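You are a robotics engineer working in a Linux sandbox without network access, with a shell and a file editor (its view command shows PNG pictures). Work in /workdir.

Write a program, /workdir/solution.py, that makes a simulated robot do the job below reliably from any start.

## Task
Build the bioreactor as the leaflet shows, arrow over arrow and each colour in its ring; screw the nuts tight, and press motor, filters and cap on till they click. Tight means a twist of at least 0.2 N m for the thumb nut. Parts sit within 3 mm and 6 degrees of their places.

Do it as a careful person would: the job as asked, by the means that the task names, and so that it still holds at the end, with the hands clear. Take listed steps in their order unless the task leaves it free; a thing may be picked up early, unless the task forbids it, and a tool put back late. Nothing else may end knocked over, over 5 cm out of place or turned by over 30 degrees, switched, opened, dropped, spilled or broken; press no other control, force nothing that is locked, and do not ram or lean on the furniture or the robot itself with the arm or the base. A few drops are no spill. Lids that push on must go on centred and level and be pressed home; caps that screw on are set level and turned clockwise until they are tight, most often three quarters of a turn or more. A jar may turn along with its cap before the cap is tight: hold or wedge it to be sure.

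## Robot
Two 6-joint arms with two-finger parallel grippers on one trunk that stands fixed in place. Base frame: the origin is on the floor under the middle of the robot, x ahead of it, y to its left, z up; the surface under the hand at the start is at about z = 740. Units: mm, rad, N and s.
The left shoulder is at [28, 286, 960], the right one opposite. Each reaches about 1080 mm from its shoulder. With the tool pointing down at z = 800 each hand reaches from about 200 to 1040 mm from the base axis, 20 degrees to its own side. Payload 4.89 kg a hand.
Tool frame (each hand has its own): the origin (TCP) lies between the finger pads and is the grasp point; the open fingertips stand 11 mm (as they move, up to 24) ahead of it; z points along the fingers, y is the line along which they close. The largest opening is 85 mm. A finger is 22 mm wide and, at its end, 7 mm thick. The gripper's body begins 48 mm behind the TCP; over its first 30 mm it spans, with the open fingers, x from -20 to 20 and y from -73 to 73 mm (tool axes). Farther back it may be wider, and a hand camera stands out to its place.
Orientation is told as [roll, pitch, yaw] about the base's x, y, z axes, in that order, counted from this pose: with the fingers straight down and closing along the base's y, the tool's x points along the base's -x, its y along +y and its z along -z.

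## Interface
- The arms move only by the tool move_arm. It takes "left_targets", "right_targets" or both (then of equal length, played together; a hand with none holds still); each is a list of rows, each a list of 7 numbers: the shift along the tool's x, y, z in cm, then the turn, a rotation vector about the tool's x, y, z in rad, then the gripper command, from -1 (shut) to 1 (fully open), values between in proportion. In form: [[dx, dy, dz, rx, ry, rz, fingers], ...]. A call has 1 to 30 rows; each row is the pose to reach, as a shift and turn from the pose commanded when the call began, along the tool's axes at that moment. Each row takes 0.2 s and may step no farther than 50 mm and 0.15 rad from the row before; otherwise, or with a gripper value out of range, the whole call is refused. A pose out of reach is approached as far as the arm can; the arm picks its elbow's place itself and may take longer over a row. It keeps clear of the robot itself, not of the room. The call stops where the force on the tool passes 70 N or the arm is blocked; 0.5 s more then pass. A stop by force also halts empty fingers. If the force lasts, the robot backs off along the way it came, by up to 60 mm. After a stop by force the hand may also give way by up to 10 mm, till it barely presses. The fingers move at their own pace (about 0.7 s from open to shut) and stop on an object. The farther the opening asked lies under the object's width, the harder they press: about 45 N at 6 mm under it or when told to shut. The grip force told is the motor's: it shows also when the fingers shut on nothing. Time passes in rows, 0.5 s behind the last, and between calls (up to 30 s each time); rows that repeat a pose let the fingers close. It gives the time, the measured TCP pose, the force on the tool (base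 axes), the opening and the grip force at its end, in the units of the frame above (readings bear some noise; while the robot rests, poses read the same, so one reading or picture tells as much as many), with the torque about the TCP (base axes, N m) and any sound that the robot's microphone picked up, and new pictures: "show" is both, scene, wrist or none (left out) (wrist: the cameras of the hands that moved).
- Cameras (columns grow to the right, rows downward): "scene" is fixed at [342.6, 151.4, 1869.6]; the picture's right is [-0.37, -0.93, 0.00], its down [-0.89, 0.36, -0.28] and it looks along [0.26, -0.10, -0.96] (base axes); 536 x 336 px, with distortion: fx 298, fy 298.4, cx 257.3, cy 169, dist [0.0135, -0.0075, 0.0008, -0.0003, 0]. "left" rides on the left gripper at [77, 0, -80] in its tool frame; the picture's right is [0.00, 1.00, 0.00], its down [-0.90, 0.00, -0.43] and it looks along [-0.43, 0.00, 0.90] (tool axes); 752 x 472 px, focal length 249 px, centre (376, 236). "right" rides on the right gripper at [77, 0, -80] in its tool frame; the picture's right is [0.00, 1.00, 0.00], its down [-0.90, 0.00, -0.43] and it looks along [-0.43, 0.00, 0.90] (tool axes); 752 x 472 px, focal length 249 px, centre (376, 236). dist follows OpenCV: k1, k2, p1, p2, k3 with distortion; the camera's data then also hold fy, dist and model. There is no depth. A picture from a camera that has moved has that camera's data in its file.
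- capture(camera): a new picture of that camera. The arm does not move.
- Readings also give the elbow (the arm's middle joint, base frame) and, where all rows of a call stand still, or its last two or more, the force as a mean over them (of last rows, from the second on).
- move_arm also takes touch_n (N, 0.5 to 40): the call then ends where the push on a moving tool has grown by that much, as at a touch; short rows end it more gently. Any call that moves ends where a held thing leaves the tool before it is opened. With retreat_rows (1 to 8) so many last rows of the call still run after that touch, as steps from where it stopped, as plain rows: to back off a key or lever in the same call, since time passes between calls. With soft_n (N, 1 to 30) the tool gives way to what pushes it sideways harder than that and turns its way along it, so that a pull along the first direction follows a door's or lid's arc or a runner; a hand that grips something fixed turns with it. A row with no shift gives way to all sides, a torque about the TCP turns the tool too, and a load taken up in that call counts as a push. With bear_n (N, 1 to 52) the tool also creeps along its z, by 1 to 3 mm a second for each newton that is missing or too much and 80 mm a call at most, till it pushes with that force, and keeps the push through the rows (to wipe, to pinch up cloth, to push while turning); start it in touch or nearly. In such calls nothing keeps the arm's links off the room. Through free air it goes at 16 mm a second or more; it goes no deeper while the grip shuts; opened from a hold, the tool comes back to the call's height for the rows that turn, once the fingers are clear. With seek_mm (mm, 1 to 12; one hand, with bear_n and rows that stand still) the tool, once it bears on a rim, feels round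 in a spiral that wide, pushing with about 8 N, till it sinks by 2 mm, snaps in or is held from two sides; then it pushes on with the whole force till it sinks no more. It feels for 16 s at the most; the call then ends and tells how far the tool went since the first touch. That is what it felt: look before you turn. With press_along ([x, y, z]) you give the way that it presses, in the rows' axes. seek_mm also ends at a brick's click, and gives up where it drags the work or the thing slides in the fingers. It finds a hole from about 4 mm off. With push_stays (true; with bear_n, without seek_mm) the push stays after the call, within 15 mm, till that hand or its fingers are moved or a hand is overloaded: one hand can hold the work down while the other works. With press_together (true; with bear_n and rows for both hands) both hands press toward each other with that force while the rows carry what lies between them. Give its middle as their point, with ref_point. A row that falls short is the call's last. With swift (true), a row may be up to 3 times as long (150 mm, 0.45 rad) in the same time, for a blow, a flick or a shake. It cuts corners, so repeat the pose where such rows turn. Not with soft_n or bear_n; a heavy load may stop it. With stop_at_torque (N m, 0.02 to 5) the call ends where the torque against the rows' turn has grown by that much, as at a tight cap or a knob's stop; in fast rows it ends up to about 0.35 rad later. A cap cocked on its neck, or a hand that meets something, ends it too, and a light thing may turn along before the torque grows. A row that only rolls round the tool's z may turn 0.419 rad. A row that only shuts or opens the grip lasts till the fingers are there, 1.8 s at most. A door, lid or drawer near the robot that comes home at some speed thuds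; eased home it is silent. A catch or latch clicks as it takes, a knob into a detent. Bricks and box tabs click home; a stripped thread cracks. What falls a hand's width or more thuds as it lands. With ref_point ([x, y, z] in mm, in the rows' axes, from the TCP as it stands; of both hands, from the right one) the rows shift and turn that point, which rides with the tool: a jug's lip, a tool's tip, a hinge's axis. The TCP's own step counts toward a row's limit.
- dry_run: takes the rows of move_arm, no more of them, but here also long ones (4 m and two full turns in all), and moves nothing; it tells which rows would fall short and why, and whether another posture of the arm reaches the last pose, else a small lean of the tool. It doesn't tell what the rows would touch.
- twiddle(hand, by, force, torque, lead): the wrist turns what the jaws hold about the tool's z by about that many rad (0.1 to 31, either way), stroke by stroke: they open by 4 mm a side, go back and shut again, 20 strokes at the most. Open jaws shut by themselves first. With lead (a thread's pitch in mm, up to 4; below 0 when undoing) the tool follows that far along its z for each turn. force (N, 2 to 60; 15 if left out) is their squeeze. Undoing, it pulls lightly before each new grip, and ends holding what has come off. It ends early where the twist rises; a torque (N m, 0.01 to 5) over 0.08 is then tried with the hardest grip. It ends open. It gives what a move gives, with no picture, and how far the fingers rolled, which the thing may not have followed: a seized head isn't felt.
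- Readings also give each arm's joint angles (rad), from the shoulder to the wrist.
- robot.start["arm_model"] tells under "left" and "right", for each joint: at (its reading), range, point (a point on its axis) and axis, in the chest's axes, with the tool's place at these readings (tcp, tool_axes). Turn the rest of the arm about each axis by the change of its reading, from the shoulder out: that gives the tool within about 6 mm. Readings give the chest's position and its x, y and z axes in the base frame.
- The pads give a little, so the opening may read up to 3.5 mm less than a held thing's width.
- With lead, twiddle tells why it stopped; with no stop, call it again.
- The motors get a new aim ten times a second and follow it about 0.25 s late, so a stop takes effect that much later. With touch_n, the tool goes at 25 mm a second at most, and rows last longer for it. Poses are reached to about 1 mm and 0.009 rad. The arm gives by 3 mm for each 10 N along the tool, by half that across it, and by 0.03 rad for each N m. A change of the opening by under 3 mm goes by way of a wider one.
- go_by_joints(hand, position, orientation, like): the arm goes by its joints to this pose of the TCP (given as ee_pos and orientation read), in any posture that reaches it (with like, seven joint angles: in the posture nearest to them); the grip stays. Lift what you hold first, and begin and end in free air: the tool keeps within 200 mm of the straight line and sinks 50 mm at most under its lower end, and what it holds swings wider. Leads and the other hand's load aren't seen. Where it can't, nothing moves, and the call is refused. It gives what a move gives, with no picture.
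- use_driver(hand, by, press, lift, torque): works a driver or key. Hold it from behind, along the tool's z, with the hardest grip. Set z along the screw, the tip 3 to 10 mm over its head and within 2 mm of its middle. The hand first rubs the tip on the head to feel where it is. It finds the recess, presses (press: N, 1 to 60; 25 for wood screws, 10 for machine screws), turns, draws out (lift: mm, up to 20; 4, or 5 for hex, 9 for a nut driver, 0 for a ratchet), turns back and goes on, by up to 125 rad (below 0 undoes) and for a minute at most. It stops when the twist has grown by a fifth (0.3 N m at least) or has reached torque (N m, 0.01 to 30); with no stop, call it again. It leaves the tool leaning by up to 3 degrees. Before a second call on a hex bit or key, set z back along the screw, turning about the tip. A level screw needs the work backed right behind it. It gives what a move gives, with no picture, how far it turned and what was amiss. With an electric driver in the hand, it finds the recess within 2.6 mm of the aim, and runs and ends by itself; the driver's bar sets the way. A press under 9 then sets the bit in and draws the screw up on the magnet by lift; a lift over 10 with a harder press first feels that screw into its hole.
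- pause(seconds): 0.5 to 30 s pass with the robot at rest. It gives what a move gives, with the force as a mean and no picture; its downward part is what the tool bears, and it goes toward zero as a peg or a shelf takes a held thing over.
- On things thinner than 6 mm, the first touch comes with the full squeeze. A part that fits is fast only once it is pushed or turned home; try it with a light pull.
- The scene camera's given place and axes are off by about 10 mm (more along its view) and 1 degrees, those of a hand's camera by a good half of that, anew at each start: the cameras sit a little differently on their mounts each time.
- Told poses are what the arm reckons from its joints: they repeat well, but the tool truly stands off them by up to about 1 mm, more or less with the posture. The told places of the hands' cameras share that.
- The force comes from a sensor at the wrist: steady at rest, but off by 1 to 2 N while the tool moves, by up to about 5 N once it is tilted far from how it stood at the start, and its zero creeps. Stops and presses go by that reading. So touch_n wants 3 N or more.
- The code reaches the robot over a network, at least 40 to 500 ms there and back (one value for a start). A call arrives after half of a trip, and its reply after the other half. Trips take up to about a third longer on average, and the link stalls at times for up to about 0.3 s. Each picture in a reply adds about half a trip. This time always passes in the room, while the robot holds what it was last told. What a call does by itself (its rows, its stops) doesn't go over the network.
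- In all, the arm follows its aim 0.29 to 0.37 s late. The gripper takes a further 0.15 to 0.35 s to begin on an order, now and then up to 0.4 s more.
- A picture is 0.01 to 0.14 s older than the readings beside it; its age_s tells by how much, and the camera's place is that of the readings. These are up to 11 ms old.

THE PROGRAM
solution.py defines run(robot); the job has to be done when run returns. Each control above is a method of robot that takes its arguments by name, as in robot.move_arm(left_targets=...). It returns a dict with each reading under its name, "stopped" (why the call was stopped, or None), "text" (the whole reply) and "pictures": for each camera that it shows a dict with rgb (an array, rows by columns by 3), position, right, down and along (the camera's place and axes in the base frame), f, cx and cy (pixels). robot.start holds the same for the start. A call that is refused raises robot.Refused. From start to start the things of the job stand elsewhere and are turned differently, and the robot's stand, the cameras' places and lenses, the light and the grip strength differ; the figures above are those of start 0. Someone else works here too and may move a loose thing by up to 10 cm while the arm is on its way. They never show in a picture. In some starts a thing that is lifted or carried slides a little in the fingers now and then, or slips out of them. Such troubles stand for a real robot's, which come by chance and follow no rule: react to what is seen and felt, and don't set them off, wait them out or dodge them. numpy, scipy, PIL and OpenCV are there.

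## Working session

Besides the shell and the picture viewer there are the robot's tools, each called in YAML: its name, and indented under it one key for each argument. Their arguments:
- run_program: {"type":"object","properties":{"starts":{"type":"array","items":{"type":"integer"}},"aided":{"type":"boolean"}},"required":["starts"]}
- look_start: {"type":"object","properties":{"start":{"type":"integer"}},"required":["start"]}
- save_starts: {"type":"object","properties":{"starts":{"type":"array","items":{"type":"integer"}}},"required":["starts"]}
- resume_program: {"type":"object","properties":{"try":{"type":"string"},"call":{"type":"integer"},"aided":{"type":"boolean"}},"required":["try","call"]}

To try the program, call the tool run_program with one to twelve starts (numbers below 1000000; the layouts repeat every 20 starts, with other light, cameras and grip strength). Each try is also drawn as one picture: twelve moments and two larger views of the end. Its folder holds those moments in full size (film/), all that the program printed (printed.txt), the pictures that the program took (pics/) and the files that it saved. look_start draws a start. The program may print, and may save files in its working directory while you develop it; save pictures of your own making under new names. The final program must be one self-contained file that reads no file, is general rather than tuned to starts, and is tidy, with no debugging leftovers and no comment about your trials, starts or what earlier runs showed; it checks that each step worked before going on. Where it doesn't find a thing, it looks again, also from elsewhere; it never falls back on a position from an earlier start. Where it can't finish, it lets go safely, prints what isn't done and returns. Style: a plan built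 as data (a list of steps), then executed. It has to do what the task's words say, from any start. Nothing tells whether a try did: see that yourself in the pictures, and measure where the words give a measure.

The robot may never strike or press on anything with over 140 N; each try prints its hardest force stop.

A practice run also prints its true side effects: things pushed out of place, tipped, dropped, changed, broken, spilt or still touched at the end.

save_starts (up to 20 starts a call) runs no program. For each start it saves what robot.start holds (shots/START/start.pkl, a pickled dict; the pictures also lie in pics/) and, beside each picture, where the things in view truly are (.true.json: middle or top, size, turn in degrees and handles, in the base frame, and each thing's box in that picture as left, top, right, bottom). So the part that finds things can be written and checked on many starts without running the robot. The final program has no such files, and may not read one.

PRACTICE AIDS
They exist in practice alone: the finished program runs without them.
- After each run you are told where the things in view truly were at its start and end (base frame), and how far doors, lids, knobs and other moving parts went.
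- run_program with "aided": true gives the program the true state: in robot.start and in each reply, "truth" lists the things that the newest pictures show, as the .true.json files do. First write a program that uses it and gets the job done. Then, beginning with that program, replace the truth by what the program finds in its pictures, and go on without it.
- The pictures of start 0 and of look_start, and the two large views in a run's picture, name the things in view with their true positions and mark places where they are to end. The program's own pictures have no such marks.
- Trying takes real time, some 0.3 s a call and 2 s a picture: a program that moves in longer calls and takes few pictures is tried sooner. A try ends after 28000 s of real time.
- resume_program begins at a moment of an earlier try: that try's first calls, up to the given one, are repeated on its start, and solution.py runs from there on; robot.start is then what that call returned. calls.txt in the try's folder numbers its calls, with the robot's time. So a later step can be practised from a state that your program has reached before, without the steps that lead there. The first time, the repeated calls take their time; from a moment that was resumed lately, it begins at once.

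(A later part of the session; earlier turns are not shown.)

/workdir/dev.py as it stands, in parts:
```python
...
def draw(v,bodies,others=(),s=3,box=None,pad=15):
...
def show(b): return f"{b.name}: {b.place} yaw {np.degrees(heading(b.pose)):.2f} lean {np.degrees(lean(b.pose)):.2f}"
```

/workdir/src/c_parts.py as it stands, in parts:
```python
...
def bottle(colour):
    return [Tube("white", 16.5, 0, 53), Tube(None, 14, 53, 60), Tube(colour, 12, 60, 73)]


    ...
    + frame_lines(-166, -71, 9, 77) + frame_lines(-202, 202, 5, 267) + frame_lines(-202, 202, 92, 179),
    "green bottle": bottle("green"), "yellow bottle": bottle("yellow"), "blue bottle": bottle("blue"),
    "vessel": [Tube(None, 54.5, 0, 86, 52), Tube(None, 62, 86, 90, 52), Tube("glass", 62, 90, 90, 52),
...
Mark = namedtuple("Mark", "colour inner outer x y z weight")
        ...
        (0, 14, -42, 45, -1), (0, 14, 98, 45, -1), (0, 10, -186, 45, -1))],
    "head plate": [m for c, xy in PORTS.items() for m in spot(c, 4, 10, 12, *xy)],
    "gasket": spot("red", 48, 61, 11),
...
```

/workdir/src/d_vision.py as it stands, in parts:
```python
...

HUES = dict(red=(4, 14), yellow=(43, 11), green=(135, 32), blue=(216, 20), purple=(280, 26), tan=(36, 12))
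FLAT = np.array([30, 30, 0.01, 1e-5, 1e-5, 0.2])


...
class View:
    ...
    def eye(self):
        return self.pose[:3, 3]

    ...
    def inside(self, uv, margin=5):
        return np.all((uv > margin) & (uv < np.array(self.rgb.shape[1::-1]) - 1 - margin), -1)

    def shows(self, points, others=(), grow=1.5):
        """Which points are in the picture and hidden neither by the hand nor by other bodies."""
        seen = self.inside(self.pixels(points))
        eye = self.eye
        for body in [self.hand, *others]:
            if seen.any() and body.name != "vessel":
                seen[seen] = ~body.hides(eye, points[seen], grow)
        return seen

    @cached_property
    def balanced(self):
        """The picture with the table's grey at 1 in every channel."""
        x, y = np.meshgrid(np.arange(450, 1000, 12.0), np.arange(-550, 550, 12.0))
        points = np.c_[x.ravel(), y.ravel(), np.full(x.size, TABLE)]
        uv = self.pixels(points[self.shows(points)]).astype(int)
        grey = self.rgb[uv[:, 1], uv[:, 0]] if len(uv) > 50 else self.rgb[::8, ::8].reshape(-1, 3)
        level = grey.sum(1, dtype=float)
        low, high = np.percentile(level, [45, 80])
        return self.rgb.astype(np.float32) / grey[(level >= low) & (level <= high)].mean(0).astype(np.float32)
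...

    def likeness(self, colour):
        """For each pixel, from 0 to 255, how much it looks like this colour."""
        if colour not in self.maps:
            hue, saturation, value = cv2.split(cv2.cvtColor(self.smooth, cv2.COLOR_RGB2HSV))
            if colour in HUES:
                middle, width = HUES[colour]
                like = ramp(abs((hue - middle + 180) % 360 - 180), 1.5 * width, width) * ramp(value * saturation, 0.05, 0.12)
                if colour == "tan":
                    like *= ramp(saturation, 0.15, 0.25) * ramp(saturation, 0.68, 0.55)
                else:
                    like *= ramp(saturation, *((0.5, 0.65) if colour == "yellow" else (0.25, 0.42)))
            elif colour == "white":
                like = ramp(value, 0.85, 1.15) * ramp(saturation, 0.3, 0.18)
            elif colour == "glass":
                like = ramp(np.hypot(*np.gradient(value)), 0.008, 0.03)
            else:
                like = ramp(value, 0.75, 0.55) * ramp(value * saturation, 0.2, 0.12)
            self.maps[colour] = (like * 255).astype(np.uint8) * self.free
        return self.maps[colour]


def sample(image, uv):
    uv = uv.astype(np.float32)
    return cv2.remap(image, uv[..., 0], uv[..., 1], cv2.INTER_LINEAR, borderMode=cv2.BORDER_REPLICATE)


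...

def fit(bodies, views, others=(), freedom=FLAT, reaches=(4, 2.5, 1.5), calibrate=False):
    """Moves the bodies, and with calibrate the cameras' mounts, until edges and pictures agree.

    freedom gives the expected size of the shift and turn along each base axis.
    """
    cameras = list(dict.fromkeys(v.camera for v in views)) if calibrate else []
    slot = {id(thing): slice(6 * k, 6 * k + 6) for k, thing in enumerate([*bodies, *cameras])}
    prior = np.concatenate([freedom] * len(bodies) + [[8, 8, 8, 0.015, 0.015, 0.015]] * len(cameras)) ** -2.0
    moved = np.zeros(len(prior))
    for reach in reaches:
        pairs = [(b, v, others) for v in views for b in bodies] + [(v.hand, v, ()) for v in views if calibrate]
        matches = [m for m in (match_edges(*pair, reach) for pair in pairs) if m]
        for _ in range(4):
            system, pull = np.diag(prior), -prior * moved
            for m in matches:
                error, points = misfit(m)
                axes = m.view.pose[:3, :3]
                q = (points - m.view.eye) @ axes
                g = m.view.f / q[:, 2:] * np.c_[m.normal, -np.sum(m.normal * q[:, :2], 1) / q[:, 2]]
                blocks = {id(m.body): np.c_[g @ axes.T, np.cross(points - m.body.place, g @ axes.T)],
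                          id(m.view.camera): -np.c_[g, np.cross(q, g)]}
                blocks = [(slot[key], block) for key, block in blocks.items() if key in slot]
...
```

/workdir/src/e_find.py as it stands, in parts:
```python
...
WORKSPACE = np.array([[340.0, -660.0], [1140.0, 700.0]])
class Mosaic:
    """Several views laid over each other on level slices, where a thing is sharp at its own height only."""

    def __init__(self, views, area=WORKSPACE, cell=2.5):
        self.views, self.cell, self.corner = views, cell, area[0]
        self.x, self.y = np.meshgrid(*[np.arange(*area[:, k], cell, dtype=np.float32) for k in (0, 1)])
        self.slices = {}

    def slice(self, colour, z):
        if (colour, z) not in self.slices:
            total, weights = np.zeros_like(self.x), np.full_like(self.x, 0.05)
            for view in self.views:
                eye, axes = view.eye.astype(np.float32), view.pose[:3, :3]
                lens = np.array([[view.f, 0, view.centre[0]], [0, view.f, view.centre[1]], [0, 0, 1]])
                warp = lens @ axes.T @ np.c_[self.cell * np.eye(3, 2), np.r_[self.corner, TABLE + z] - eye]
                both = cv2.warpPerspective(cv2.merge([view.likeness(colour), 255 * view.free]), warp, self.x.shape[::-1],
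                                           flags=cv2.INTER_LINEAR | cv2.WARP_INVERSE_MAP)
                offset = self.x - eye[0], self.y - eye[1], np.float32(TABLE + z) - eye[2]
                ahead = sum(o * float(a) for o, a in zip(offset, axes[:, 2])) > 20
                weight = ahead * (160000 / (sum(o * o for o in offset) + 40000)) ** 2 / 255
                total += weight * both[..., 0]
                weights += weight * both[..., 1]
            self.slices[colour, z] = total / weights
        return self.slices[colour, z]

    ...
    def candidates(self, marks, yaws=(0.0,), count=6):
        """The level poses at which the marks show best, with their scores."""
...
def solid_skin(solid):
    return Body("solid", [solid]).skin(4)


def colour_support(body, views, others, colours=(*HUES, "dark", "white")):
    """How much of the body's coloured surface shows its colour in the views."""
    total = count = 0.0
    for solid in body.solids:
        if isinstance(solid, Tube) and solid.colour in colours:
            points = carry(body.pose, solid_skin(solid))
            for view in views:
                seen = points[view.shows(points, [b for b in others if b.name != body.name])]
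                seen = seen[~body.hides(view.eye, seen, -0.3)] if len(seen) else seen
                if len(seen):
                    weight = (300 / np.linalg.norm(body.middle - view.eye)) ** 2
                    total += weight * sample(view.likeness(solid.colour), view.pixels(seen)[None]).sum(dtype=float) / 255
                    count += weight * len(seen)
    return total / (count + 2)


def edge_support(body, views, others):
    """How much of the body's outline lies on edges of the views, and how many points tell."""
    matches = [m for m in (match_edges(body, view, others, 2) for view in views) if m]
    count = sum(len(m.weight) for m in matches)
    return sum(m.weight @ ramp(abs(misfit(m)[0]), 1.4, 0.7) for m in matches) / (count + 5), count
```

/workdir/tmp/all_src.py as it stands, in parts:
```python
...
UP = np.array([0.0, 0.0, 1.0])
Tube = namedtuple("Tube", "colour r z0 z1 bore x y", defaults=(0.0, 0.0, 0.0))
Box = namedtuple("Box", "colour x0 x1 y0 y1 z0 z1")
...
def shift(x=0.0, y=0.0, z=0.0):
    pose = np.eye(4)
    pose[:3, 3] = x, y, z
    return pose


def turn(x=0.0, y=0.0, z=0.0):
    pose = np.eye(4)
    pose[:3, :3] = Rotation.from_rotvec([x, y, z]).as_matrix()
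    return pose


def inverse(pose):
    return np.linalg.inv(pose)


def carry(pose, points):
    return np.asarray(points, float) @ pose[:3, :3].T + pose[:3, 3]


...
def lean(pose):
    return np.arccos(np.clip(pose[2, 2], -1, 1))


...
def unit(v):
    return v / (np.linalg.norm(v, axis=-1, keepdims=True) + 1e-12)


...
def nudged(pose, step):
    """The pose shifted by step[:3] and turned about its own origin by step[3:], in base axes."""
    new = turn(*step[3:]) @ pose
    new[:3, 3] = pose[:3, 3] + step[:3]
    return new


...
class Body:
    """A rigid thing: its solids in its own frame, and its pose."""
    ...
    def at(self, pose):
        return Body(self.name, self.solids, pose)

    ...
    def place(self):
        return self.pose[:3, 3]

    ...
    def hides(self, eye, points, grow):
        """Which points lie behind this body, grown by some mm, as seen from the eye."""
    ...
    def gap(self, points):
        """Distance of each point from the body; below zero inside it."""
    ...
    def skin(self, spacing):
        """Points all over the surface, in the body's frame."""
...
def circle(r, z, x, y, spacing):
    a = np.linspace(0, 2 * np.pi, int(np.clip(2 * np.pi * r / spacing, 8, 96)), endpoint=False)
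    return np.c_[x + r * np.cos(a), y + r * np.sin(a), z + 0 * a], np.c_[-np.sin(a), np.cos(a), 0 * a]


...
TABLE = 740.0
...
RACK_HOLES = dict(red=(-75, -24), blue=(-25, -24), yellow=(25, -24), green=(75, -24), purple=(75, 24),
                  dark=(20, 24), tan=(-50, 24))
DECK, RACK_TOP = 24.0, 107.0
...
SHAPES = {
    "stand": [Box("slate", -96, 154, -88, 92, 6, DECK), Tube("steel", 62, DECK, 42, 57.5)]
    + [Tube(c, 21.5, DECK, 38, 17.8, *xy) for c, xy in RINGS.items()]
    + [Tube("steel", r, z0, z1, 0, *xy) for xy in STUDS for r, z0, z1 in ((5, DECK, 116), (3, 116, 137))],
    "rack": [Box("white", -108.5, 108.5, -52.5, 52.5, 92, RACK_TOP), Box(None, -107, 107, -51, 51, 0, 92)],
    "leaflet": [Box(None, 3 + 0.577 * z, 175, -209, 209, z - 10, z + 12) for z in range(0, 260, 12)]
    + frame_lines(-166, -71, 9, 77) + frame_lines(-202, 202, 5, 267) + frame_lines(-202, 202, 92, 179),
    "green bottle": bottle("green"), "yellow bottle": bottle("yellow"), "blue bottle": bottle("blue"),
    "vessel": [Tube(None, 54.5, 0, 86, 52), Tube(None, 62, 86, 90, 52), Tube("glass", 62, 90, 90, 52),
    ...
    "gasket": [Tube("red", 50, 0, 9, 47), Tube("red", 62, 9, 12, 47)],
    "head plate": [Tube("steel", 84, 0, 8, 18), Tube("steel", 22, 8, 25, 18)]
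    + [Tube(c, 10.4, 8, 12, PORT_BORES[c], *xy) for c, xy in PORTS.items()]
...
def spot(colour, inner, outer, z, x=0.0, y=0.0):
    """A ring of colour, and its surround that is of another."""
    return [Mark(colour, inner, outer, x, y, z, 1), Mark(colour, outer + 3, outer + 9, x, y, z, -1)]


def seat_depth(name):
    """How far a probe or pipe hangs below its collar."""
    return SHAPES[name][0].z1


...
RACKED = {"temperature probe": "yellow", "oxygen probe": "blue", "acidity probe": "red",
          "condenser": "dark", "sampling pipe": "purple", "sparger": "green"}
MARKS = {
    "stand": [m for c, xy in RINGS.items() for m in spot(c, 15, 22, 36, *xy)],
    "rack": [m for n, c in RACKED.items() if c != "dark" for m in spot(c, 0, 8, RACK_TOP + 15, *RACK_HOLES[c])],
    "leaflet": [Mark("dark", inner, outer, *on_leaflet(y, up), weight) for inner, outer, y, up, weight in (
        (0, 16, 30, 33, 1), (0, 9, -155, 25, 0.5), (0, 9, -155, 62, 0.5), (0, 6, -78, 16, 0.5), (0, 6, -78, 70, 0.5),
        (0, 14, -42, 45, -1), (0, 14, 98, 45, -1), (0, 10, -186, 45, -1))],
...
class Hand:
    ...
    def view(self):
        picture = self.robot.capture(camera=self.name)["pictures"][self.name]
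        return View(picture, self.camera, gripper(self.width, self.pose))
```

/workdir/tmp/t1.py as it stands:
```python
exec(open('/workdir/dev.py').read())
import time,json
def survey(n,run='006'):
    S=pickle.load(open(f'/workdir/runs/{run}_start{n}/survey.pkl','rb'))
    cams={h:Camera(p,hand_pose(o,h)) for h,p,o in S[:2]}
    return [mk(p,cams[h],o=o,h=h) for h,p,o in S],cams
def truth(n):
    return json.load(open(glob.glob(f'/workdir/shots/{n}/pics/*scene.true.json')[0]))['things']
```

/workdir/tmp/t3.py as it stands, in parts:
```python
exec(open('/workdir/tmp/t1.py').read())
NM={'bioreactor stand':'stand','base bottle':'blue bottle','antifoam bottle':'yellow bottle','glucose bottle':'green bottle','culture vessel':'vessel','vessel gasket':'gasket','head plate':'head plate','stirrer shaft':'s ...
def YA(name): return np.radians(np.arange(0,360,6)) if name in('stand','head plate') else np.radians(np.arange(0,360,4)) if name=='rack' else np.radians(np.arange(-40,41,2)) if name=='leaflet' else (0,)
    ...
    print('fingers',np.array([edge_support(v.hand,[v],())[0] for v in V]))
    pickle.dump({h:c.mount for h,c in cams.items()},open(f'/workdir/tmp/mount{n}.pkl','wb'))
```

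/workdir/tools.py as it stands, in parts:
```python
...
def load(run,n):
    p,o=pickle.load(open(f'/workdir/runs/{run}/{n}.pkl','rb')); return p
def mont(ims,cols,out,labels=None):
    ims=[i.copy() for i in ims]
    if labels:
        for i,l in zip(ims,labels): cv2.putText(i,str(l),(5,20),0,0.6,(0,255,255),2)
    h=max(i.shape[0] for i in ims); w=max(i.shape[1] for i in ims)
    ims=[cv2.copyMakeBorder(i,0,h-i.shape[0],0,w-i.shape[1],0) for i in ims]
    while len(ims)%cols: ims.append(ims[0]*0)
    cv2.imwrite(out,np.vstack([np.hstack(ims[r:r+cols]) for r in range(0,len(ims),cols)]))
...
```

```bash
cd /workdir; python3 - <<'EOF'
p='src/d_vision.py'; s=open(p).read()
s=s.replace('''def fit(bodies, views, others=(), freedom=FLAT, reaches=(4, 2.5, 1.5), calibrate=False):
    """Moves the bodies, and with calibrate the cameras' mounts, until edges and pictures agree.

    freedom gives the expected size of the shift and turn along each base axis.
    """''','''def fit(bodies, views, others=(), freedom=FLAT, reaches=(4, 2.5, 1.5), pivot=None, calibrate=False):
    """Moves the bodies, and with calibrate the cameras' mounts, until edges and pictures agree.

    freedom gives the expected size of the shift and turn along each axis of the base, or of the pivot frame.
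    """''')
s=s.replace('''    prior = np.concatenate([freedom] * len(bodies) + [[8, 8, 8, 0.015, 0.015, 0.015]] * len(cameras)) ** -2.0
    moved = np.zeros(len(prior))
''','''    prior = np.diag(np.concatenate([freedom] * len(bodies) + [[8, 8, 8, 0.015, 0.015, 0.015]] * len(cameras)) ** -2.0)
    if pivot is not None:
        lever = np.eye(6)
        lever[:3, 3:] = np.cross(np.eye(3), bodies[0].place - pivot[:3, 3])
        lever = np.kron(np.eye(2), pivot[:3, :3].T) @ lever
        prior = lever.T @ prior @ lever
    moved = np.zeros(len(prior))
''')
s=s.replace("system, pull = np.diag(prior), -prior * moved","system, pull = prior.copy(), -prior @ moved")
s=s.replace("FLAT = np.array([30, 30, 0.01, 1e-5, 1e-5, 0.2])","FLAT = np.array([30, 30, 0.01, 1e-5, 1e-5, 0.2])\nFREE = np.array([10, 10, 10, 0.2, 0.2, 0.2])")
open(p,'w').write(s)
p='src/e_find.py'; s=open(p).read()
s+='''def tumbled(body, views, seed, key):
    """The poses, near a seed for the middle of its key solid, in which a body's colours fit the views best."""
    rng = np.random.default_rng(0)
    centre = np.array([0, 0, (key.z0 + key.z1) / 2])
    skins = [(s.colour if s.colour != "steel" else "glass", solid_skin(s) - centre) for s in body.solids if s.colour]
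    skins = [(colour, points[rng.choice(len(points), 40)]) for colour, points in skins]
    places, axes = seed + rng.normal(0, 3, (1200, 3)), unit(rng.normal(size=(1200, 3)))
    for spread in (1, 0.6, 0.4, 0.25, 0.15):
        across = unit(np.cross(UP, axes))
        frames = np.stack([np.cross(across, axes), across, axes], 1)
        score = 0.0
        for colour, own in skins:
            points = places[:, None] + own @ frames
            pixels = [view.pixels(points) for view in views]
            like = sum(sample(v.likeness(colour), uv) / 255 for v, uv in zip(views, pixels))
            seen = sum(sample(v.free, uv) * v.inside(uv) for v, uv in zip(views, pixels))
            score += (1 + (colour == key.colour)) * np.mean(np.minimum(like, seen) / (seen + 0.3), 1)
            score -= 0.05 * np.maximum(TABLE - 2 - points[..., 2].min(1), 0)
        best = np.argsort(-score)[:30]
        pose = shift(*places[best[0]])
        pose[:3, :3] = frames[best[0]].T
        best = np.repeat(best, 15)
        places = places[best] + rng.normal(0, 4 * spread, (len(best), 3))
        axes = unit(axes[best] + rng.normal(0, 0.2 * spread, (len(best), 3)))
    return [pose @ turn(y=flip) @ shift(*-centre) for flip in (0, np.pi)]


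class Scene:
    """Where everything is believed to be."""

    def __init__(self):
        self.bodies = {}

    def __getitem__(self, name):
        return self.bodies[name]

    def but(self, *names):
        return [body for name, body in self.bodies.items() if name not in names]

    def trust(self, body, views):
        """From 0 to 1, how well the views bear out a body's outline and colours."""
        others = self.but(body.name)
        edges = edge_support(body, views, others)[0]
        if body.name in ("vessel", "leaflet", "rack"):
            return edges
        return min(edges, 0.2 + colour_support(body, views, others))

    def overlaps(self, body):
        core = carry(body.pose, body.skin(12))
        return any(other.gap(core).min() < -4 for other in self.but(body.name))

    def best(self, name, poses, views, freedom):
        """The best borne out of a part's possible poses after fitting, with its trust."""
        ranked = [(0.0, None)]
        for pose in poses:
            body = Body(name, SHAPES[name], pose)
            near = nearest_views(body.middle, views)
            if near and not self.overlaps(body):
                fit([body], near, self.but(name), freedom, (5, 3, 2, 1.5))
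                ranked.append((self.trust(body, near), body))
                if ranked[-1][0] > 0.68:
                    break
        return max(ranked, key=lambda entry: entry[0])

    def find_standing(self, name, mosaic):
        marks = MARKS[name]
        turning = any(m.x or m.y for m in marks)
        found = mosaic.candidates(marks, np.radians(np.arange(0, 360, 3)) if turning else (0.0,), 3 if turning else 12)
        return self.best(name, [pose for score, pose in found if score > 0.15], mosaic.views, FLAT)

    def find_fallen(self, name, mosaic):
        body = Body(name, SHAPES[name])
        key = max((s for s in body.solids if s.colour in (*HUES, "dark", "white")),
                  key=lambda s: (s.colour in HUES, s.r * (s.z1 - s.z0 + 5)))
        seeds = [(score, pose[:3, 3] + z * UP) for z in (12, 30, 55, 85, 115, 140, 165)
                 for score, pose in mosaic.candidates(spot(key.colour, key.bore * (key.bore > 9), key.r, z), count=8)]
        poses, tried = [], []
        for score, seed in sorted(seeds, key=lambda entry: -entry[0]):
            free = all(other.gap(seed[None])[0] > 3 for other in self.but(name))
            if free and score > 0.2 and len(tried) < 6 and all(np.linalg.norm(seed - t) > 35 for t in tried):
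                tried.append(seed)
                poses += tumbled(body, nearest_views(seed, mosaic.views), seed, key)
        return self.best(name, poses, mosaic.views, FREE)


def nearest_views(point, views, count=6):
    showing = [view for view in views if view.shows(point[None])[0]]
    return sorted(showing, key=lambda view: np.linalg.norm(view.eye - point))[:count]


'''
open(p,'w').write(s)
EOF
cat > tmp/t6.py <<'EOF'
exec(open('/workdir/tmp/t1.py').read())
NM={'bioreactor stand':'stand','base bottle':'blue bottle','antifoam bottle':'yellow bottle','glucose bottle':'green bottle','culture vessel':'vessel','vessel gasket':'gasket','head plate':'head plate','stirrer shaft':'stirrer','thumb nut':'nut'}
for n in map(int,sys.argv[1:]):
    V,cams=survey(n); t=time.time()
    for h,m in pickle.load(open(f'tmp/mount{n}.pkl','rb')).items(): cams[h].mount=m
    M=Mosaic(V); tr={}
    for q in truth(n): tr.setdefault(NM.get(q['name']),[]).append(q['centre'])
    S=Scene(); out=[]
    for name in MARKS:
        tru,b=S.find_standing(name,M); tag=''
        if tru<0.5 and name not in('stand','rack','leaflet','vessel'):
            t2,b2=S.find_fallen(name,M); tag=f'[{tru:.2f}/{t2:.2f}]'
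            if t2>tru: tru,b=t2,b2; tag+=f'lean{np.degrees(lean(b.pose)):.0f}'
        if b is None: out.append(name+' NONE'); continue
        S.bodies[name]=b
        if name=='rack':
            for k,c in RACKED.items(): S.bodies[k]=Body(k,SHAPES[k],b.pose@shift(*RACK_HOLES[c],RACK_TOP-seat_depth(k)))
        T=tr.get(name[:3] if name[:3]=='nut' else name)
        e=f"e{min(np.linalg.norm(b.middle-q) for q in T):.0f}" if T and name!='stand' else f"({b.place[0]:.0f},{b.place[1]:.0f})"
        near=nearest_views(b.middle,V)
        out.append(f"{name[:7]} {edge_support(b,near,S.but(name))[0]:.2f}/{colour_support(b,near,S.but(name)):.2f} {e}{tag}")
    print(n,round(time.time()-t,1),'; '.join(out))
    pickle.dump({k:b.pose for k,b in S.bodies.items()},open(f'tmp/scene{n}.pkl','wb'))
EOF
python3 tmp/t6.py 0 1 2 3 4 5 6 7 8 9
```

```text
0 5.0 stand 0.79/0.64 (678,-50); rack 0.77/0.00 (786,-315); leaflet 0.61/0.00 (894,144); head pl 0.78/0.57 e1; gasket 0.93/0.90 e0; vessel 0.84/0.00 e1; stirrer 0.77/0.83 e1; green b 0.76/0.44 e1; yellow  0.81/0.38 e1; blue bo 0.84/0.64 e1; motor 0.79/0.83 (743,108); nut 1 0.88/0.85 e0; nut 2 0.94/0.89 e99; nut 3 0.92/0.77 e1; cap 0.68/0.65 (973,-276); air fil 0.85/0.55 (641,-193); exhaust 0.82/0.60 (573,-343)
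1 4.4 stand 0.77/0.65 (777,47); rack 0.73/0.00 (887,-244); leaflet 0.73/0.00 (952,309); head pl 0.74/0.59 e1; gasket 0.94/0.87 e1; vessel 0.84/0.00 e0; stirrer 0.73/0.76 e1; green b 0.77/0.43 e1; yellow  0.77/0.39 e1; blue bo 0.74/0.37 e1; motor 0.76/0.67 (609,-431); nut 1 0.86/0.70 e1; nut 2 0.89/0.88 e215; nut 3 0.91/0.80 e1; cap 0.72/0.65 (609,-124); air fil 0.79/0.51 (565,-50); exhaust 0.83/0.53 (936,-17)
2 4.3 stand 0.78/0.69 (728,-10); rack 0.77/0.00 (766,-330); leaflet 0.58/0.00 (910,253); head pl 0.71/0.51 e1; gasket 0.92/0.86 e0; vessel 0.76/0.00 e0; stirrer 0.80/0.71 e0; green b 0.75/0.38 e1; yellow  0.80/0.38 e1; blue bo 0.77/0.31 e1; motor 0.76/0.79 (551,-383); nut 1 0.90/0.89 e0; nut 2 0.94/0.83 e60; nut 3 0.93/0.76 e1; cap 0.69/0.72 (554,-327); air fil 0.84/0.55 (567,-265); exhaust 0.83/0.60 (496,-315)
3 4.4 stand 0.79/0.64 (828,13); rack 0.77/0.00 (847,-347); leaflet 0.55/0.00 (993,145); head pl 0.73/0.50 e1; gasket 0.92/0.88 e1; vessel 0.82/0.00 e0; stirrer 0.75/0.64 e1; green b 0.70/0.41 e1; yellow  0.80/0.36 e1; blue bo 0.74/0.51 e1; motor 0.69/0.76 (592,-278); nut 1 0.92/0.70 e0; nut 2 0.91/0.69 e0; nut 3 0.91/0.85 e195; cap 0.74/0.73 (600,-218); air fil 0.82/0.56 (582,-116); exhaust 0.81/0.60 (697,-518)
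4 6.2 stand 0.69/0.52 (757,4); rack 0.76/0.00 (816,-230); leaflet 0.65/0.00 (964,304); head pl 0.71/0.48 e1; gasket 0.96/0.87 e0; vessel 0.69/0.00 e1; stirrer 0.54/0.77 e9[0.05/0.54]lean96; green b 0.71/0.46 e1; yellow  0.76/0.36 e1; blue bo 0.77/0.31 e1; motor 0.73/0.81 (595,-44); nut 1 0.88/0.78 e232; nut 2 0.89/0.88 e0; nut 3 0.89/0.89 e0; cap 0.75/0.68 (664,-355); air fil 0.86/0.57 (548,-176); exhaust 0.80/0.61 (589,-356)
5 5.2 stand 0.76/0.60 (714,-30); rack 0.80/0.00 (758,-337); leaflet 0.56/0.00 (912,231); head pl 0.67/0.44 e1; gasket 0.95/0.87 e0; vessel 0.76/0.00 e1; stirrer 0.74/0.73 e1; green b 0.79/0.45 e1; yellow  0.83/0.22 e1[0.42/0.29]; blue bo 0.77/0.45 e1; motor 0.74/0.80 (575,-22); nut 1 0.90/0.82 e0; nut 2 0.89/0.87 e0; nut 3 0.93/0.71 e188; cap 0.76/0.66 (895,-461); air fil 0.81/0.55 (489,-324); exhaust 0.84/0.59 (501,-233)
6 4.5 stand 0.74/0.64 (646,14); rack 0.72/0.00 (666,-280); leaflet 0.56/0.00 (797,259); head pl 0.70/0.55 e1; gasket 0.91/0.89 e1; vessel 0.80/0.00 e1; stirrer 0.72/0.70 e0; green b 0.73/0.41 e1; yellow  0.71/0.34 e1; blue bo 0.76/0.44 e1; motor 0.68/0.84 (430,-227); nut 1 0.87/0.86 e0; nut 2 0.90/0.89 e1; nut 3 0.89/0.88 e67; cap 0.73/0.67 (637,-426); air fil 0.81/0.55 (509,-385); exhaust 0.85/0.59 (570,-471)
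7 4.2 stand 0.81/0.63 (719,49); rack 0.65/0.00 (875,-287); leaflet 0.70/0.00 (897,270); head pl 0.73/0.58 e1; gasket 0.92/0.87 e0; vessel 0.81/0.00 e0; stirrer 0.69/0.71 e1; green b 0.72/0.45 e1; yellow  0.72/0.33 e1; blue bo 0.75/0.35 e1; motor 0.72/0.72 (588,-90); nut 1 0.89/0.82 e1; nut 2 0.90/0.82 e76; nut 3 0.91/0.88 e0; cap 0.73/0.60 (616,-385); air fil 0.81/0.52 (548,32); exhaust 0.83/0.60 (708,-165)
8 5.9 stand 0.79/0.68 (760,45); rack 0.77/0.00 (815,-280); leaflet 0.63/0.00 (931,307); head pl 0.72/0.51 e1; gasket 0.94/0.89 e1; vessel 0.79/0.00 e1; stirrer 0.70/0.72 e0; green b 0.73/0.36 e1; yellow  0.74/0.33 e1; blue bo 0.72/0.41 e1; motor 0.33/0.66 (765,354)[0.21/0.33]lean86; nut 1 0.94/0.75 e0; nut 2 0.87/0.68 e1; nut 3 0.90/0.71 e313; cap 0.73/0.52 (897,0); air fil 0.81/0.55 (722,-150); exhaust 0.85/0.60 (776,-449)
9 4.4 stand 0.75/0.67 (633,60); rack 0.77/0.00 (703,-238); leaflet 0.65/0.00 (860,276); head pl 0.73/0.59 e1; gasket 0.93/0.88 e1; vessel 0.82/0.00 e0; stirrer 0.75/0.73 e1; green b 0.71/0.39 e1; yellow  0.77/0.45 e1; blue bo 0.71/0.41 e1; motor 0.74/0.83 (477,-101); nut 1 0.92/0.90 e1; nut 2 0.92/0.62 e0; nut 3 0.88/0.86 e323; cap 0.68/0.64 (423,-23); air fil 0.83/0.52 (583,-93); exhaust 0.83/0.54 (419,151)
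```

```bash
cd /workdir; cat > tmp/t7.py <<'EOF'
exec(open('/workdir/tmp/t1.py').read())
def ld(n):
    V,cams=survey(n)
    for h,m in pickle.load(open(f'tmp/mount{n}.pkl','rb')).items(): cams[h].mount=m
    S=Scene(); S.bodies={k:Body(k,SHAPES[k],p) for k,p in pickle.load(open(f'tmp/scene{n}.pkl','rb')).items()}
    return V,S
if __name__=='__main__' and len(sys.argv)==1:
  V,S=ld(8)
  ims=[draw(V[k],[S['leaflet'],S['motor']],s=0.8,box=(0,0,752,472)) for k in (0,1,4,5,7,8)]
  V,S=ld(4); b=S['stirrer']; print(show(b),[q for q in truth(4) if 'stirr' in q['name']])
  ims+=[draw(v,[b],s=-370) for v in nearest_views(b.middle,V)[:3]]
  V,S=ld(5); b=S['yellow bottle']
  ims+=[draw(v,[b],s=-370) for v in nearest_views(b.middle,V)[:3]]
  TL.mont(ims,3,'tmp/m.png')
EOF
python3 tmp/t7.py
```

```text
stirrer: [ 761.09 -157.96  780.09] yaw 6.66 lean 96.21 [{'name': 'stirrer shaft', 'centre': [696.0, -152.0, 765.0], 'size': [41.0, 41.0, 128.0], 'yaw': 92.0, 'tilt': 81, 'foot_top_z': [735.0, 795.0], 'box': [321, 206, 341, 232]}]
```

View /workdir/tmp/m.png

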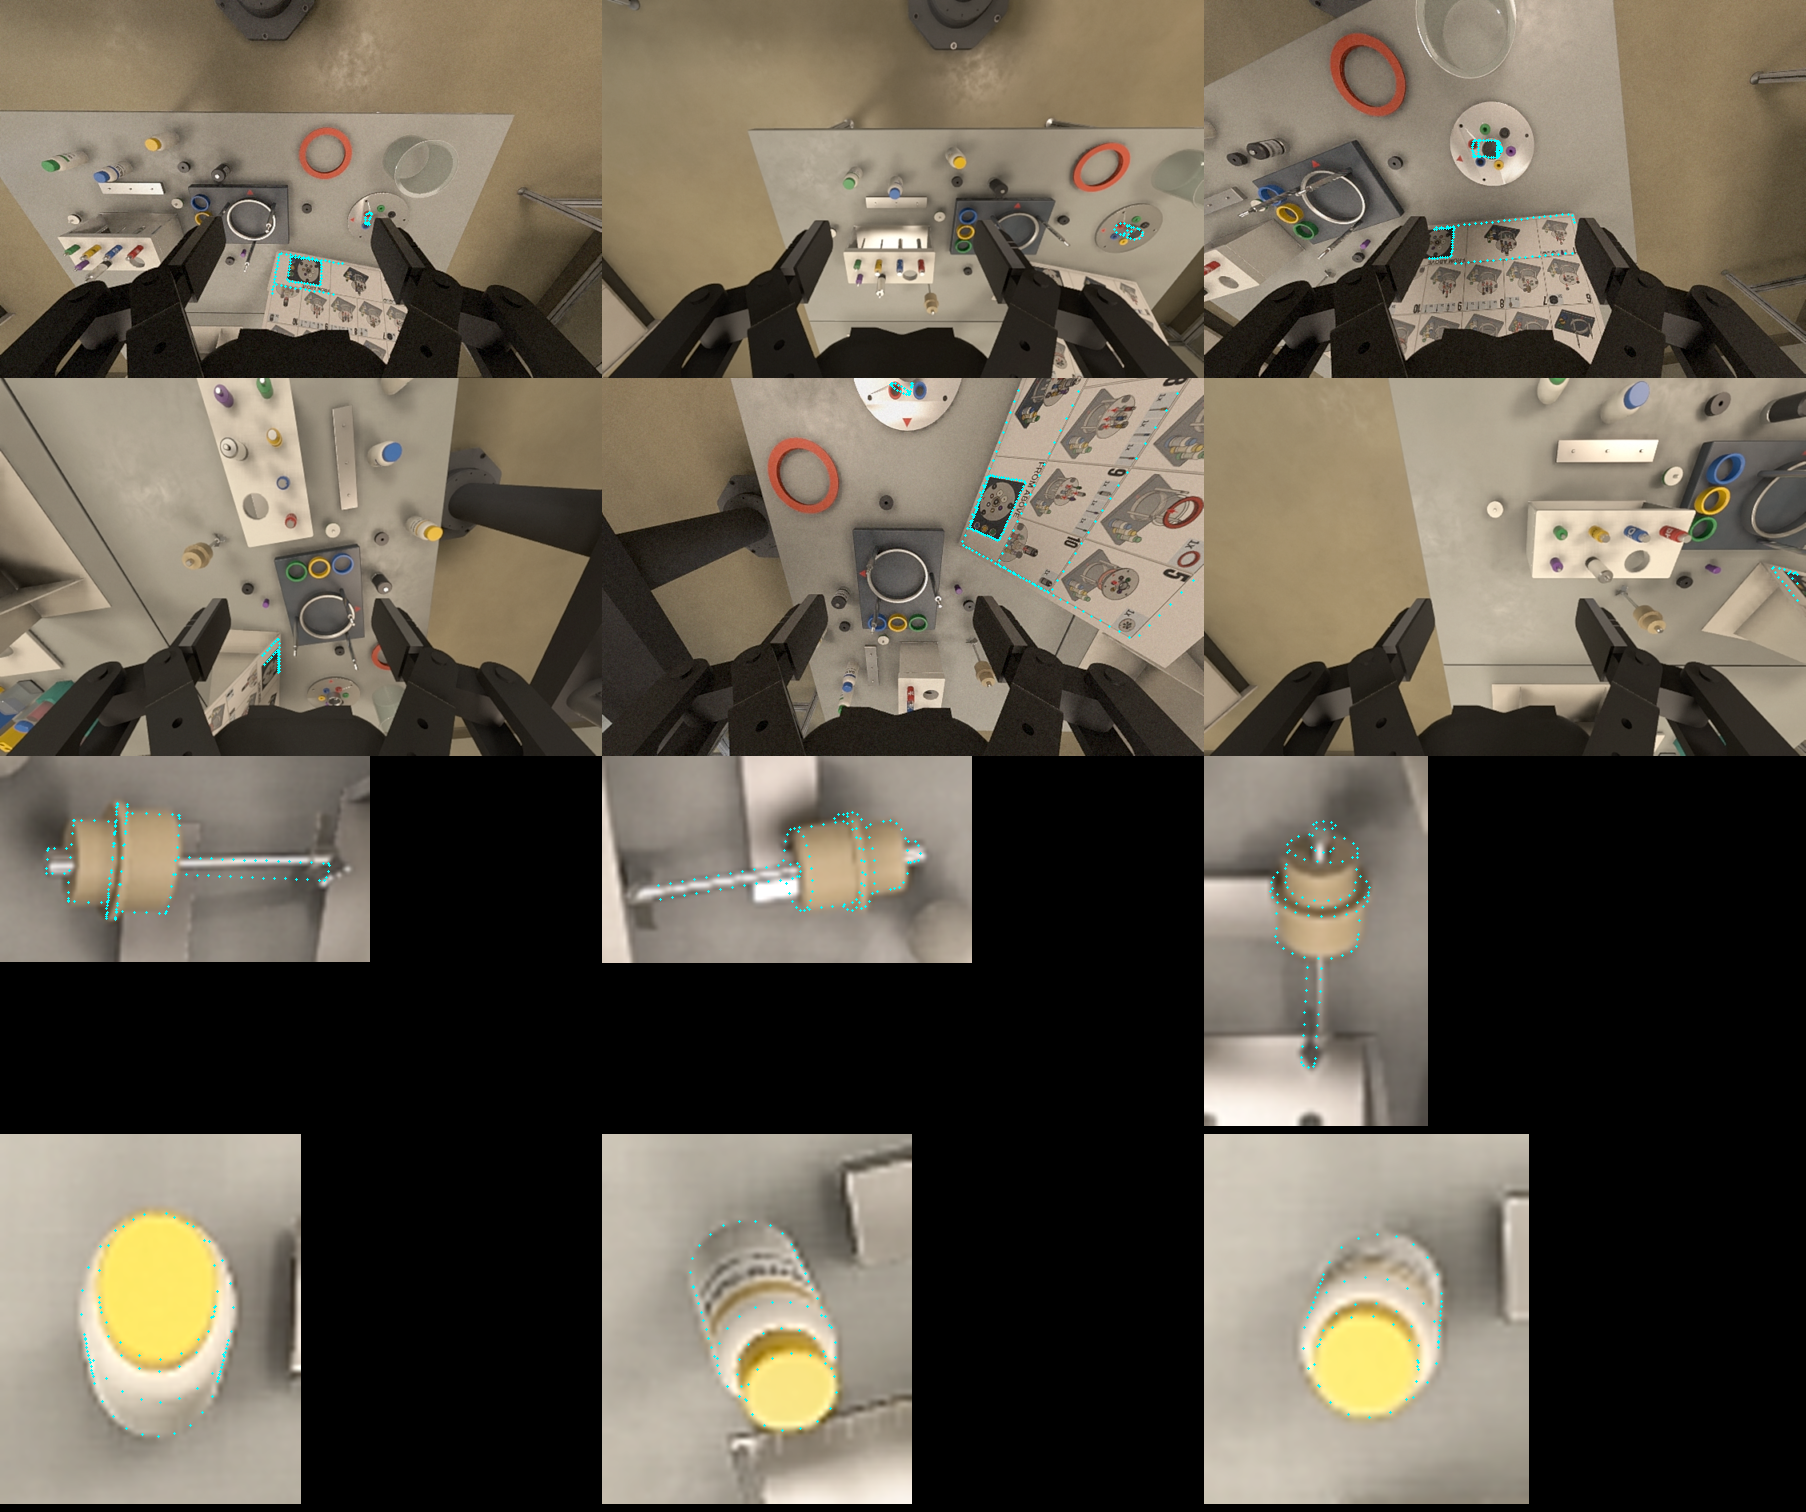

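```bash
cd /workdir; cat > tmp/t8.py <<'EOF'
sys_argv=None
import sys; sys.argv.append('x')
exec(open('/workdir/tmp/t7.py').read())
ims=[]
for n in range(10):
    V,S=ld(n); P=S['rack'].pose
    c=carry(P,[0,-95,5]); 
    vs=[v for v in nearest_views(c,V,13) if v.shows(carry(P,[[-70,-110,5],[70,-110,5],[0,-80,5]]),S.but()).all()]
    v=vs[0]
    a,b=np.meshgrid(np.arange(-120,120,0.5),np.arange(-40,-150,-0.5))
    uv=v.pixels(carry(P,np.c_[a.ravel(),b.ravel(),0*a.ravel()+4])).reshape(*a.shape,2)
    im=sample(v.rgb[:,:,::-1].copy(),uv)
    for x in range(-100,101,25):
        for y in range(-140,-50,20): cv2.circle(im,(int((x+120)*2),int((-40-y)*2)),1,(255,0,255),-1)
    ims.append(im)
V,S=ld(0); P=S['rack'].pose
for v in V:
    c=carry(P,[0,-95,5]); u=v.pixels(c).astype(int)
    if v.shows(c[None],S.but())[0] and len(ims)<12 and abs(v.eye[0]-c[0])>200: ims.append(cv2.resize(v.rgb[max(u[1]-22,0):u[1]+22,max(u[0]-48,0):u[0]+48,::-1],None,fx=5,fy=5,interpolation=cv2.INTER_CUBIC))
TL.mont(ims,3,'tmp/m.png')
EOF
python3 tmp/t8.py
```

```text
(no output)
```

View /workdir/tmp/m.png

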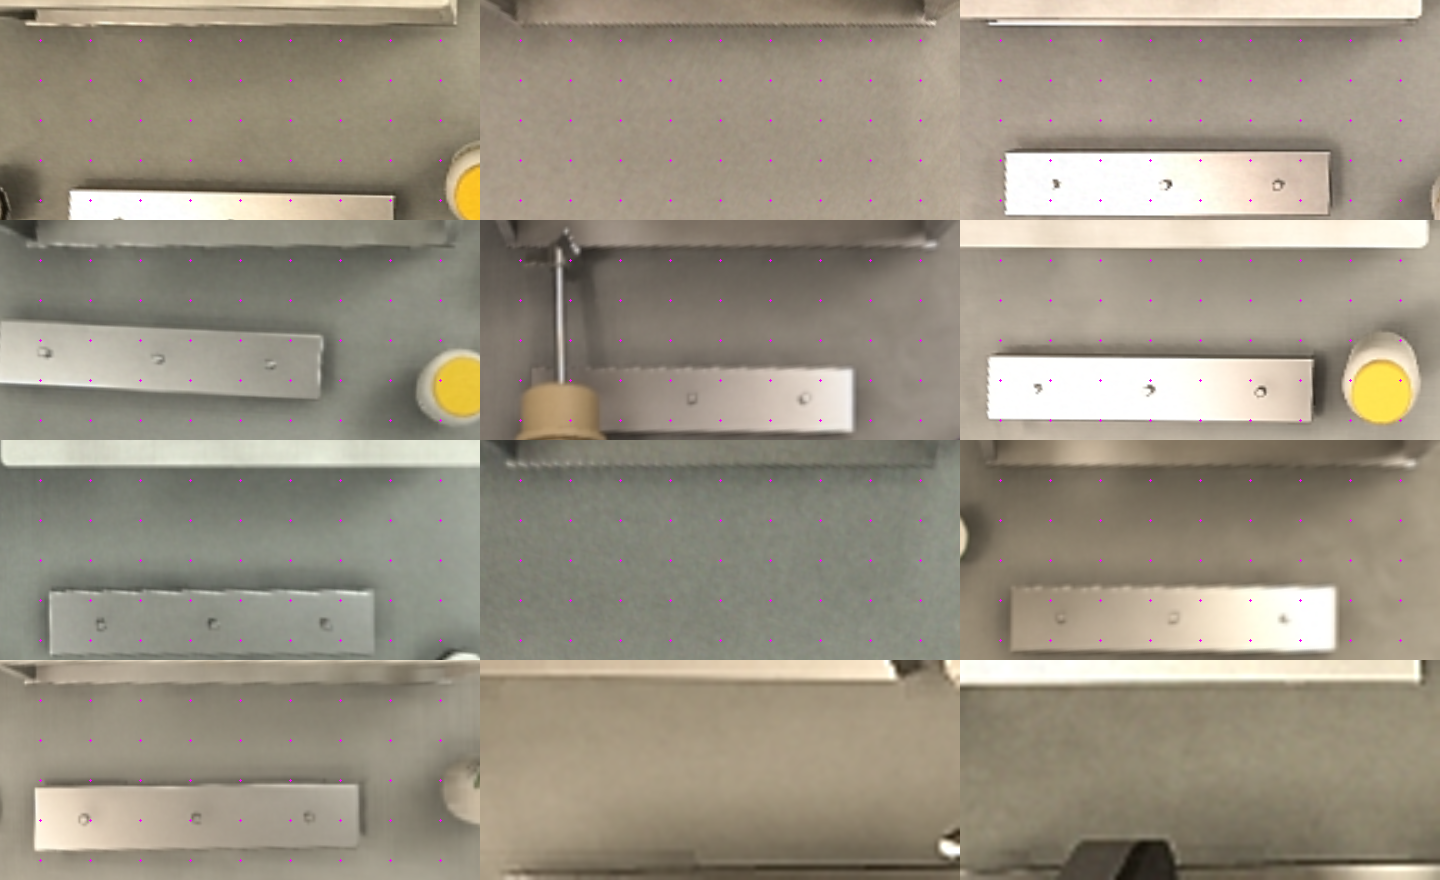

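```bash
cd /workdir; python3 - <<'EOF'
p='src/c_parts.py'; s=open(p).read()
s=s.replace('Tube("white", 16.5, 0, 53)','Tube("label", 16.5, 0, 53)')
s=s.replace('''    "green bottle": bottle''','''    "strip": [Box("steel", -80, 80, -15, 15, 0, 10)] + [Tube("steel", 2.3, 10, 13, 0, x) for x in (-55, 0, 55)],
    "green bottle": bottle''')
s=s.replace('''    "head plate": [m for''','''    "strip": [Mark("glass", 0, 2, x, y, 10, 1 if abs(y) == 15 else -1) for x in (-70, -28, 28, 70) for y in (-26, -15, 0, 15, 26)]
    + [Mark("glass", 0, 2, x, 0, 10, 2) for x in (-80, -55, 0, 55, 80)],
    "head plate": [m for''')
open(p,'w').write(s)
p='src/d_vision.py'; s=open(p).read()
s=s.replace("yellow=(43, 11)","yellow=(46, 13)").replace("(0.5, 0.65) if colour","(0.4, 0.55) if colour")
a=s.index("    @cached_property\n    def free"); b=s.index("    def likeness")
s=s[:a]+'''    def open_pixels(self, bodies, cell):
        """For each pixel: 1 where none of the bodies shows, else 0."""
        height, width = self.rgb.shape[:2]
        uv = np.stack(np.meshgrid(np.arange(cell / 2, width, cell), np.arange(cell / 2, height, cell)), -1)
        rays = np.dstack([(uv - self.centre) / self.f, np.ones(uv.shape[:2])])
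        eye, far = self.eye, carry(self.pose, 1500 * rays.reshape(-1, 3))
        mask = np.ones(len(far), np.uint8)
        for body in bodies:
            mask[body.hides(eye, far, 3.0)] = 0
        return cv2.resize(mask.reshape(uv.shape[:2]), (width, height), interpolation=cv2.INTER_NEAREST)

    @cached_property
    def free(self):
        return self.open_pixels([self.hand], 8)

'''+s[b:]
open(p,'w').write(s)
p='src/e_find.py'; s=open(p).read()
s=s.replace('''def __init__(self, views, area=WORKSPACE, cell=2.5):
        self.views, self.cell, self.corner = views, cell, area[0]
''','''def __init__(self, views, ignored=(), area=WORKSPACE, cell=2.5):
        self.views, self.cell, self.corner = views, cell, area[0]
        self.masks = [view.free * view.open_pixels(ignored, 4) for view in views]
''')
s=s.replace("for view in self.views:\n                eye","for view, mask in zip(self.views, self.masks):\n                eye")
s=s.replace("cv2.merge([view.likeness(colour), 255 * view.free])","cv2.merge([view.likeness(colour) * mask, 255 * mask])")
s=s.replace('''s.colour if s.colour != "steel" else "glass", solid''','''s.colour if s.colour in TINTS else "glass", solid''')
s=s.replace('''def colour_support(body, views, others, colours=(*HUES, "dark", "white")):''','''def colour_support(body, views, others, colours=TINTS):''')
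s=s.replace('''if s.colour in (*HUES, "dark", "white")),''','''if s.colour in TINTS),''')
s=s.replace('''if body.name in ("vessel", "leaflet", "rack"):
            return edges''','''if not any(isinstance(s, Tube) and s.colour in TINTS for s in body.solids):
            return edges''')
s=s.replace('''        return self.best(name, poses, mosaic.views, FREE)
''','''        trust, body = self.best(name, poses, mosaic.views, FREE)
        return self.polished(body, mosaic.views) if body else (trust, body)

    def polished(self, body, views):
        """The best of several fits of a tilted body from slightly different beginnings, with its trust."""
        steps = np.random.default_rng(0).normal(0, [1, 1, 1, 0.07, 0.07, 0.07], (12, 6))
        top = shift(z=0.75 * body.high[2])
        poses = [body.pose] + [nudged(body.pose @ top, step) @ inverse(top) for step in steps]
        return self.best(body.name, poses, views, FREE, enough=1)
''')
s=s.replace("def best(self, name, poses, views, freedom):","def best(self, name, poses, views, freedom, enough=0.66):").replace("if ranked[-1][0] > 0.68:","if ranked[-1][0] > enough:")
open(p,'w').write(s)
p='src/d_vision.py'; s=open(p).read()
s=s.replace("FLAT = np",'TINTS = (*HUES, "dark", "white")\nFLAT = np')
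open(p,'w').write(s)
s=open('tmp/t6.py').read()
s=s.replace("        tru,b=S.find_standing(name,M); tag=''","        if name=='stirrer': M=Mosaic(V,[S[k] for k in('stand','rack','leaflet','head plate')])\n        tru,b=S.find_standing(name,M); tag=''").replace("not in('stand','rack',","not in('strip','stand','rack',")
s=s.replace("        near=nearest","        if name=='strip': bb=b.at(b.pose); fit([bb],V,S.but(name),FLAT+[0,0,10,0,0,0]); e+=f'z{bb.place[2]:.1f}'\n        near=nearest")
open('tmp/t6.py','w').write(s)
EOF
python3 tmp/t6.py 0 1 2 3 4 5 6 7 8 9 | sed 's/stand.*strip/strip/'
```

```text
0 6.3 strip 0.78/0.00 (635,-315)z739.2; head pl 0.78/0.59 e1; gasket 0.93/0.90 e0; vessel 0.84/0.00 e1; stirrer 0.77/0.83 e1; green b 0.76/0.56 e1; yellow  0.81/0.60 e1; blue bo 0.84/0.75 e1; motor 0.79/0.83 (743,108); nut 1 0.88/0.85 e0; nut 2 0.94/0.89 e99; nut 3 0.92/0.77 e1; cap 0.68/0.65 (973,-276); air fil 0.85/0.55 (641,-193); exhaust 0.82/0.60 (573,-343)
1 6.0 strip 0.77/0.00 (685,-265)z738.6; head pl 0.74/0.61 e1; gasket 0.94/0.87 e1; vessel 0.84/0.00 e0; stirrer 0.73/0.76 e1; green b 0.77/0.55 e1; yellow  0.77/0.64 e1; blue bo 0.74/0.69 e1; motor 0.76/0.67 (609,-431); nut 1 0.86/0.70 e1; nut 2 0.89/0.88 e215; nut 3 0.91/0.80 e1; cap 0.72/0.65 (609,-124); air fil 0.79/0.51 (565,-50); exhaust 0.83/0.53 (936,-17)
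2 6.4 strip 0.78/0.00 (635,-315)z738.9; head pl 0.71/0.53 e1; gasket 0.92/0.86 e0; vessel 0.76/0.00 e0; stirrer 0.80/0.71 e0; green b 0.75/0.59 e1; yellow  0.80/0.67 e1; blue bo 0.77/0.69 e1; motor 0.76/0.79 (551,-383); nut 1 0.90/0.89 e0; nut 2 0.94/0.83 e60; nut 3 0.93/0.76 e1; cap 0.69/0.72 (554,-327); air fil 0.84/0.55 (567,-265); exhaust 0.83/0.60 (496,-315)
3 6.2 strip 0.75/0.00 (735,-314)z739.0; head pl 0.73/0.52 e1; gasket 0.92/0.88 e1; vessel 0.82/0.00 e0; stirrer 0.75/0.64 e1; green b 0.70/0.51 e1; yellow  0.80/0.55 e1; blue bo 0.74/0.70 e1; motor 0.69/0.76 (592,-278); nut 1 0.91/0.85 e195; nut 2 0.92/0.70 e0; nut 3 0.91/0.69 e0; cap 0.74/0.73 (600,-218); air fil 0.82/0.56 (582,-116); exhaust 0.81/0.60 (697,-518)
4 9.4 strip 0.66/0.00 (686,-215)z739.0; head pl 0.71/0.49 e1; gasket 0.96/0.87 e0; vessel 0.69/0.00 e1; stirrer 0.61/0.74 e4[0.21/0.61]lean88; green b 0.71/0.54 e1; yellow  0.76/0.62 e1; blue bo 0.77/0.71 e1; motor 0.73/0.81 (595,-44); nut 1 0.88/0.78 e232; nut 2 0.89/0.88 e0; nut 3 0.89/0.89 e0; cap 0.75/0.68 (664,-355); air fil 0.86/0.57 (548,-176); exhaust 0.80/0.61 (589,-356)
5 6.2 strip 0.79/0.00 (635,-315)z739.0; head pl 0.67/0.46 e1; gasket 0.95/0.87 e0; vessel 0.76/0.00 e1; stirrer 0.74/0.73 e1; green b 0.79/0.56 e1; yellow  0.83/0.50 e1; blue bo 0.77/0.75 e1; motor 0.74/0.80 (575,-22); nut 1 0.90/0.82 e0; nut 2 0.89/0.87 e0; nut 3 0.93/0.71 e188; cap 0.76/0.66 (895,-461); air fil 0.81/0.55 (489,-324); exhaust 0.84/0.59 (501,-233)
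6 6.1 strip 0.78/0.00 (536,-265)z738.7; head pl 0.70/0.57 e1; gasket 0.91/0.89 e1; vessel 0.80/0.00 e1; stirrer 0.72/0.70 e0; green b 0.73/0.61 e1; yellow  0.71/0.74 e1; blue bo 0.76/0.74 e1; motor 0.68/0.84 (430,-227); nut 1 0.87/0.86 e0; nut 2 0.90/0.89 e1; nut 3 0.89/0.88 e67; cap 0.73/0.67 (637,-426); air fil 0.81/0.55 (509,-385); exhaust 0.85/0.59 (570,-471)
7 6.0 strip 0.71/0.00 (635,-265)z739.0; head pl 0.73/0.59 e1; gasket 0.92/0.87 e0; vessel 0.81/0.00 e0; stirrer 0.69/0.71 e1; green b 0.72/0.56 e1; yellow  0.72/0.61 e1; blue bo 0.75/0.65 e1; motor 0.72/0.72 (588,-90); nut 1 0.89/0.82 e1; nut 2 0.90/0.82 e76; nut 3 0.91/0.88 e0; cap 0.73/0.60 (616,-385); air fil 0.81/0.52 (548,32); exhaust 0.83/0.60 (708,-165)
8 6.4 strip 0.76/0.00 (685,-265)z739.1; head pl 0.72/0.52 e1; gasket 0.94/0.89 e1; vessel 0.79/0.00 e1; stirrer 0.70/0.72 e0; green b 0.73/0.46 e1; yellow  0.74/0.68 e1; blue bo 0.72/0.66 e1; motor 0.68/0.84 (632,-17); nut 1 0.94/0.75 e0; nut 2 0.87/0.68 e1; nut 3 0.90/0.71 e313; cap 0.73/0.52 (897,0); air fil 0.81/0.55 (722,-150); exhaust 0.85/0.60 (776,-449)
9 6.1 strip 0.76/0.00 (585,-215)z738.9; head pl 0.73/0.61 e1; gasket 0.93/0.88 e1; vessel 0.82/0.00 e0; stirrer 0.75/0.73 e1; green b 0.71/0.57 e1; yellow  0.77/0.68 e1; blue bo 0.71/0.68 e1; motor 0.74/0.83 (477,-101); nut 1 0.92/0.90 e1; nut 2 0.88/0.86 e323; nut 3 0.92/0.62 e0; cap 0.68/0.64 (423,-23); air fil 0.83/0.52 (583,-93); exhaust 0.83/0.54 (419,151)
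```

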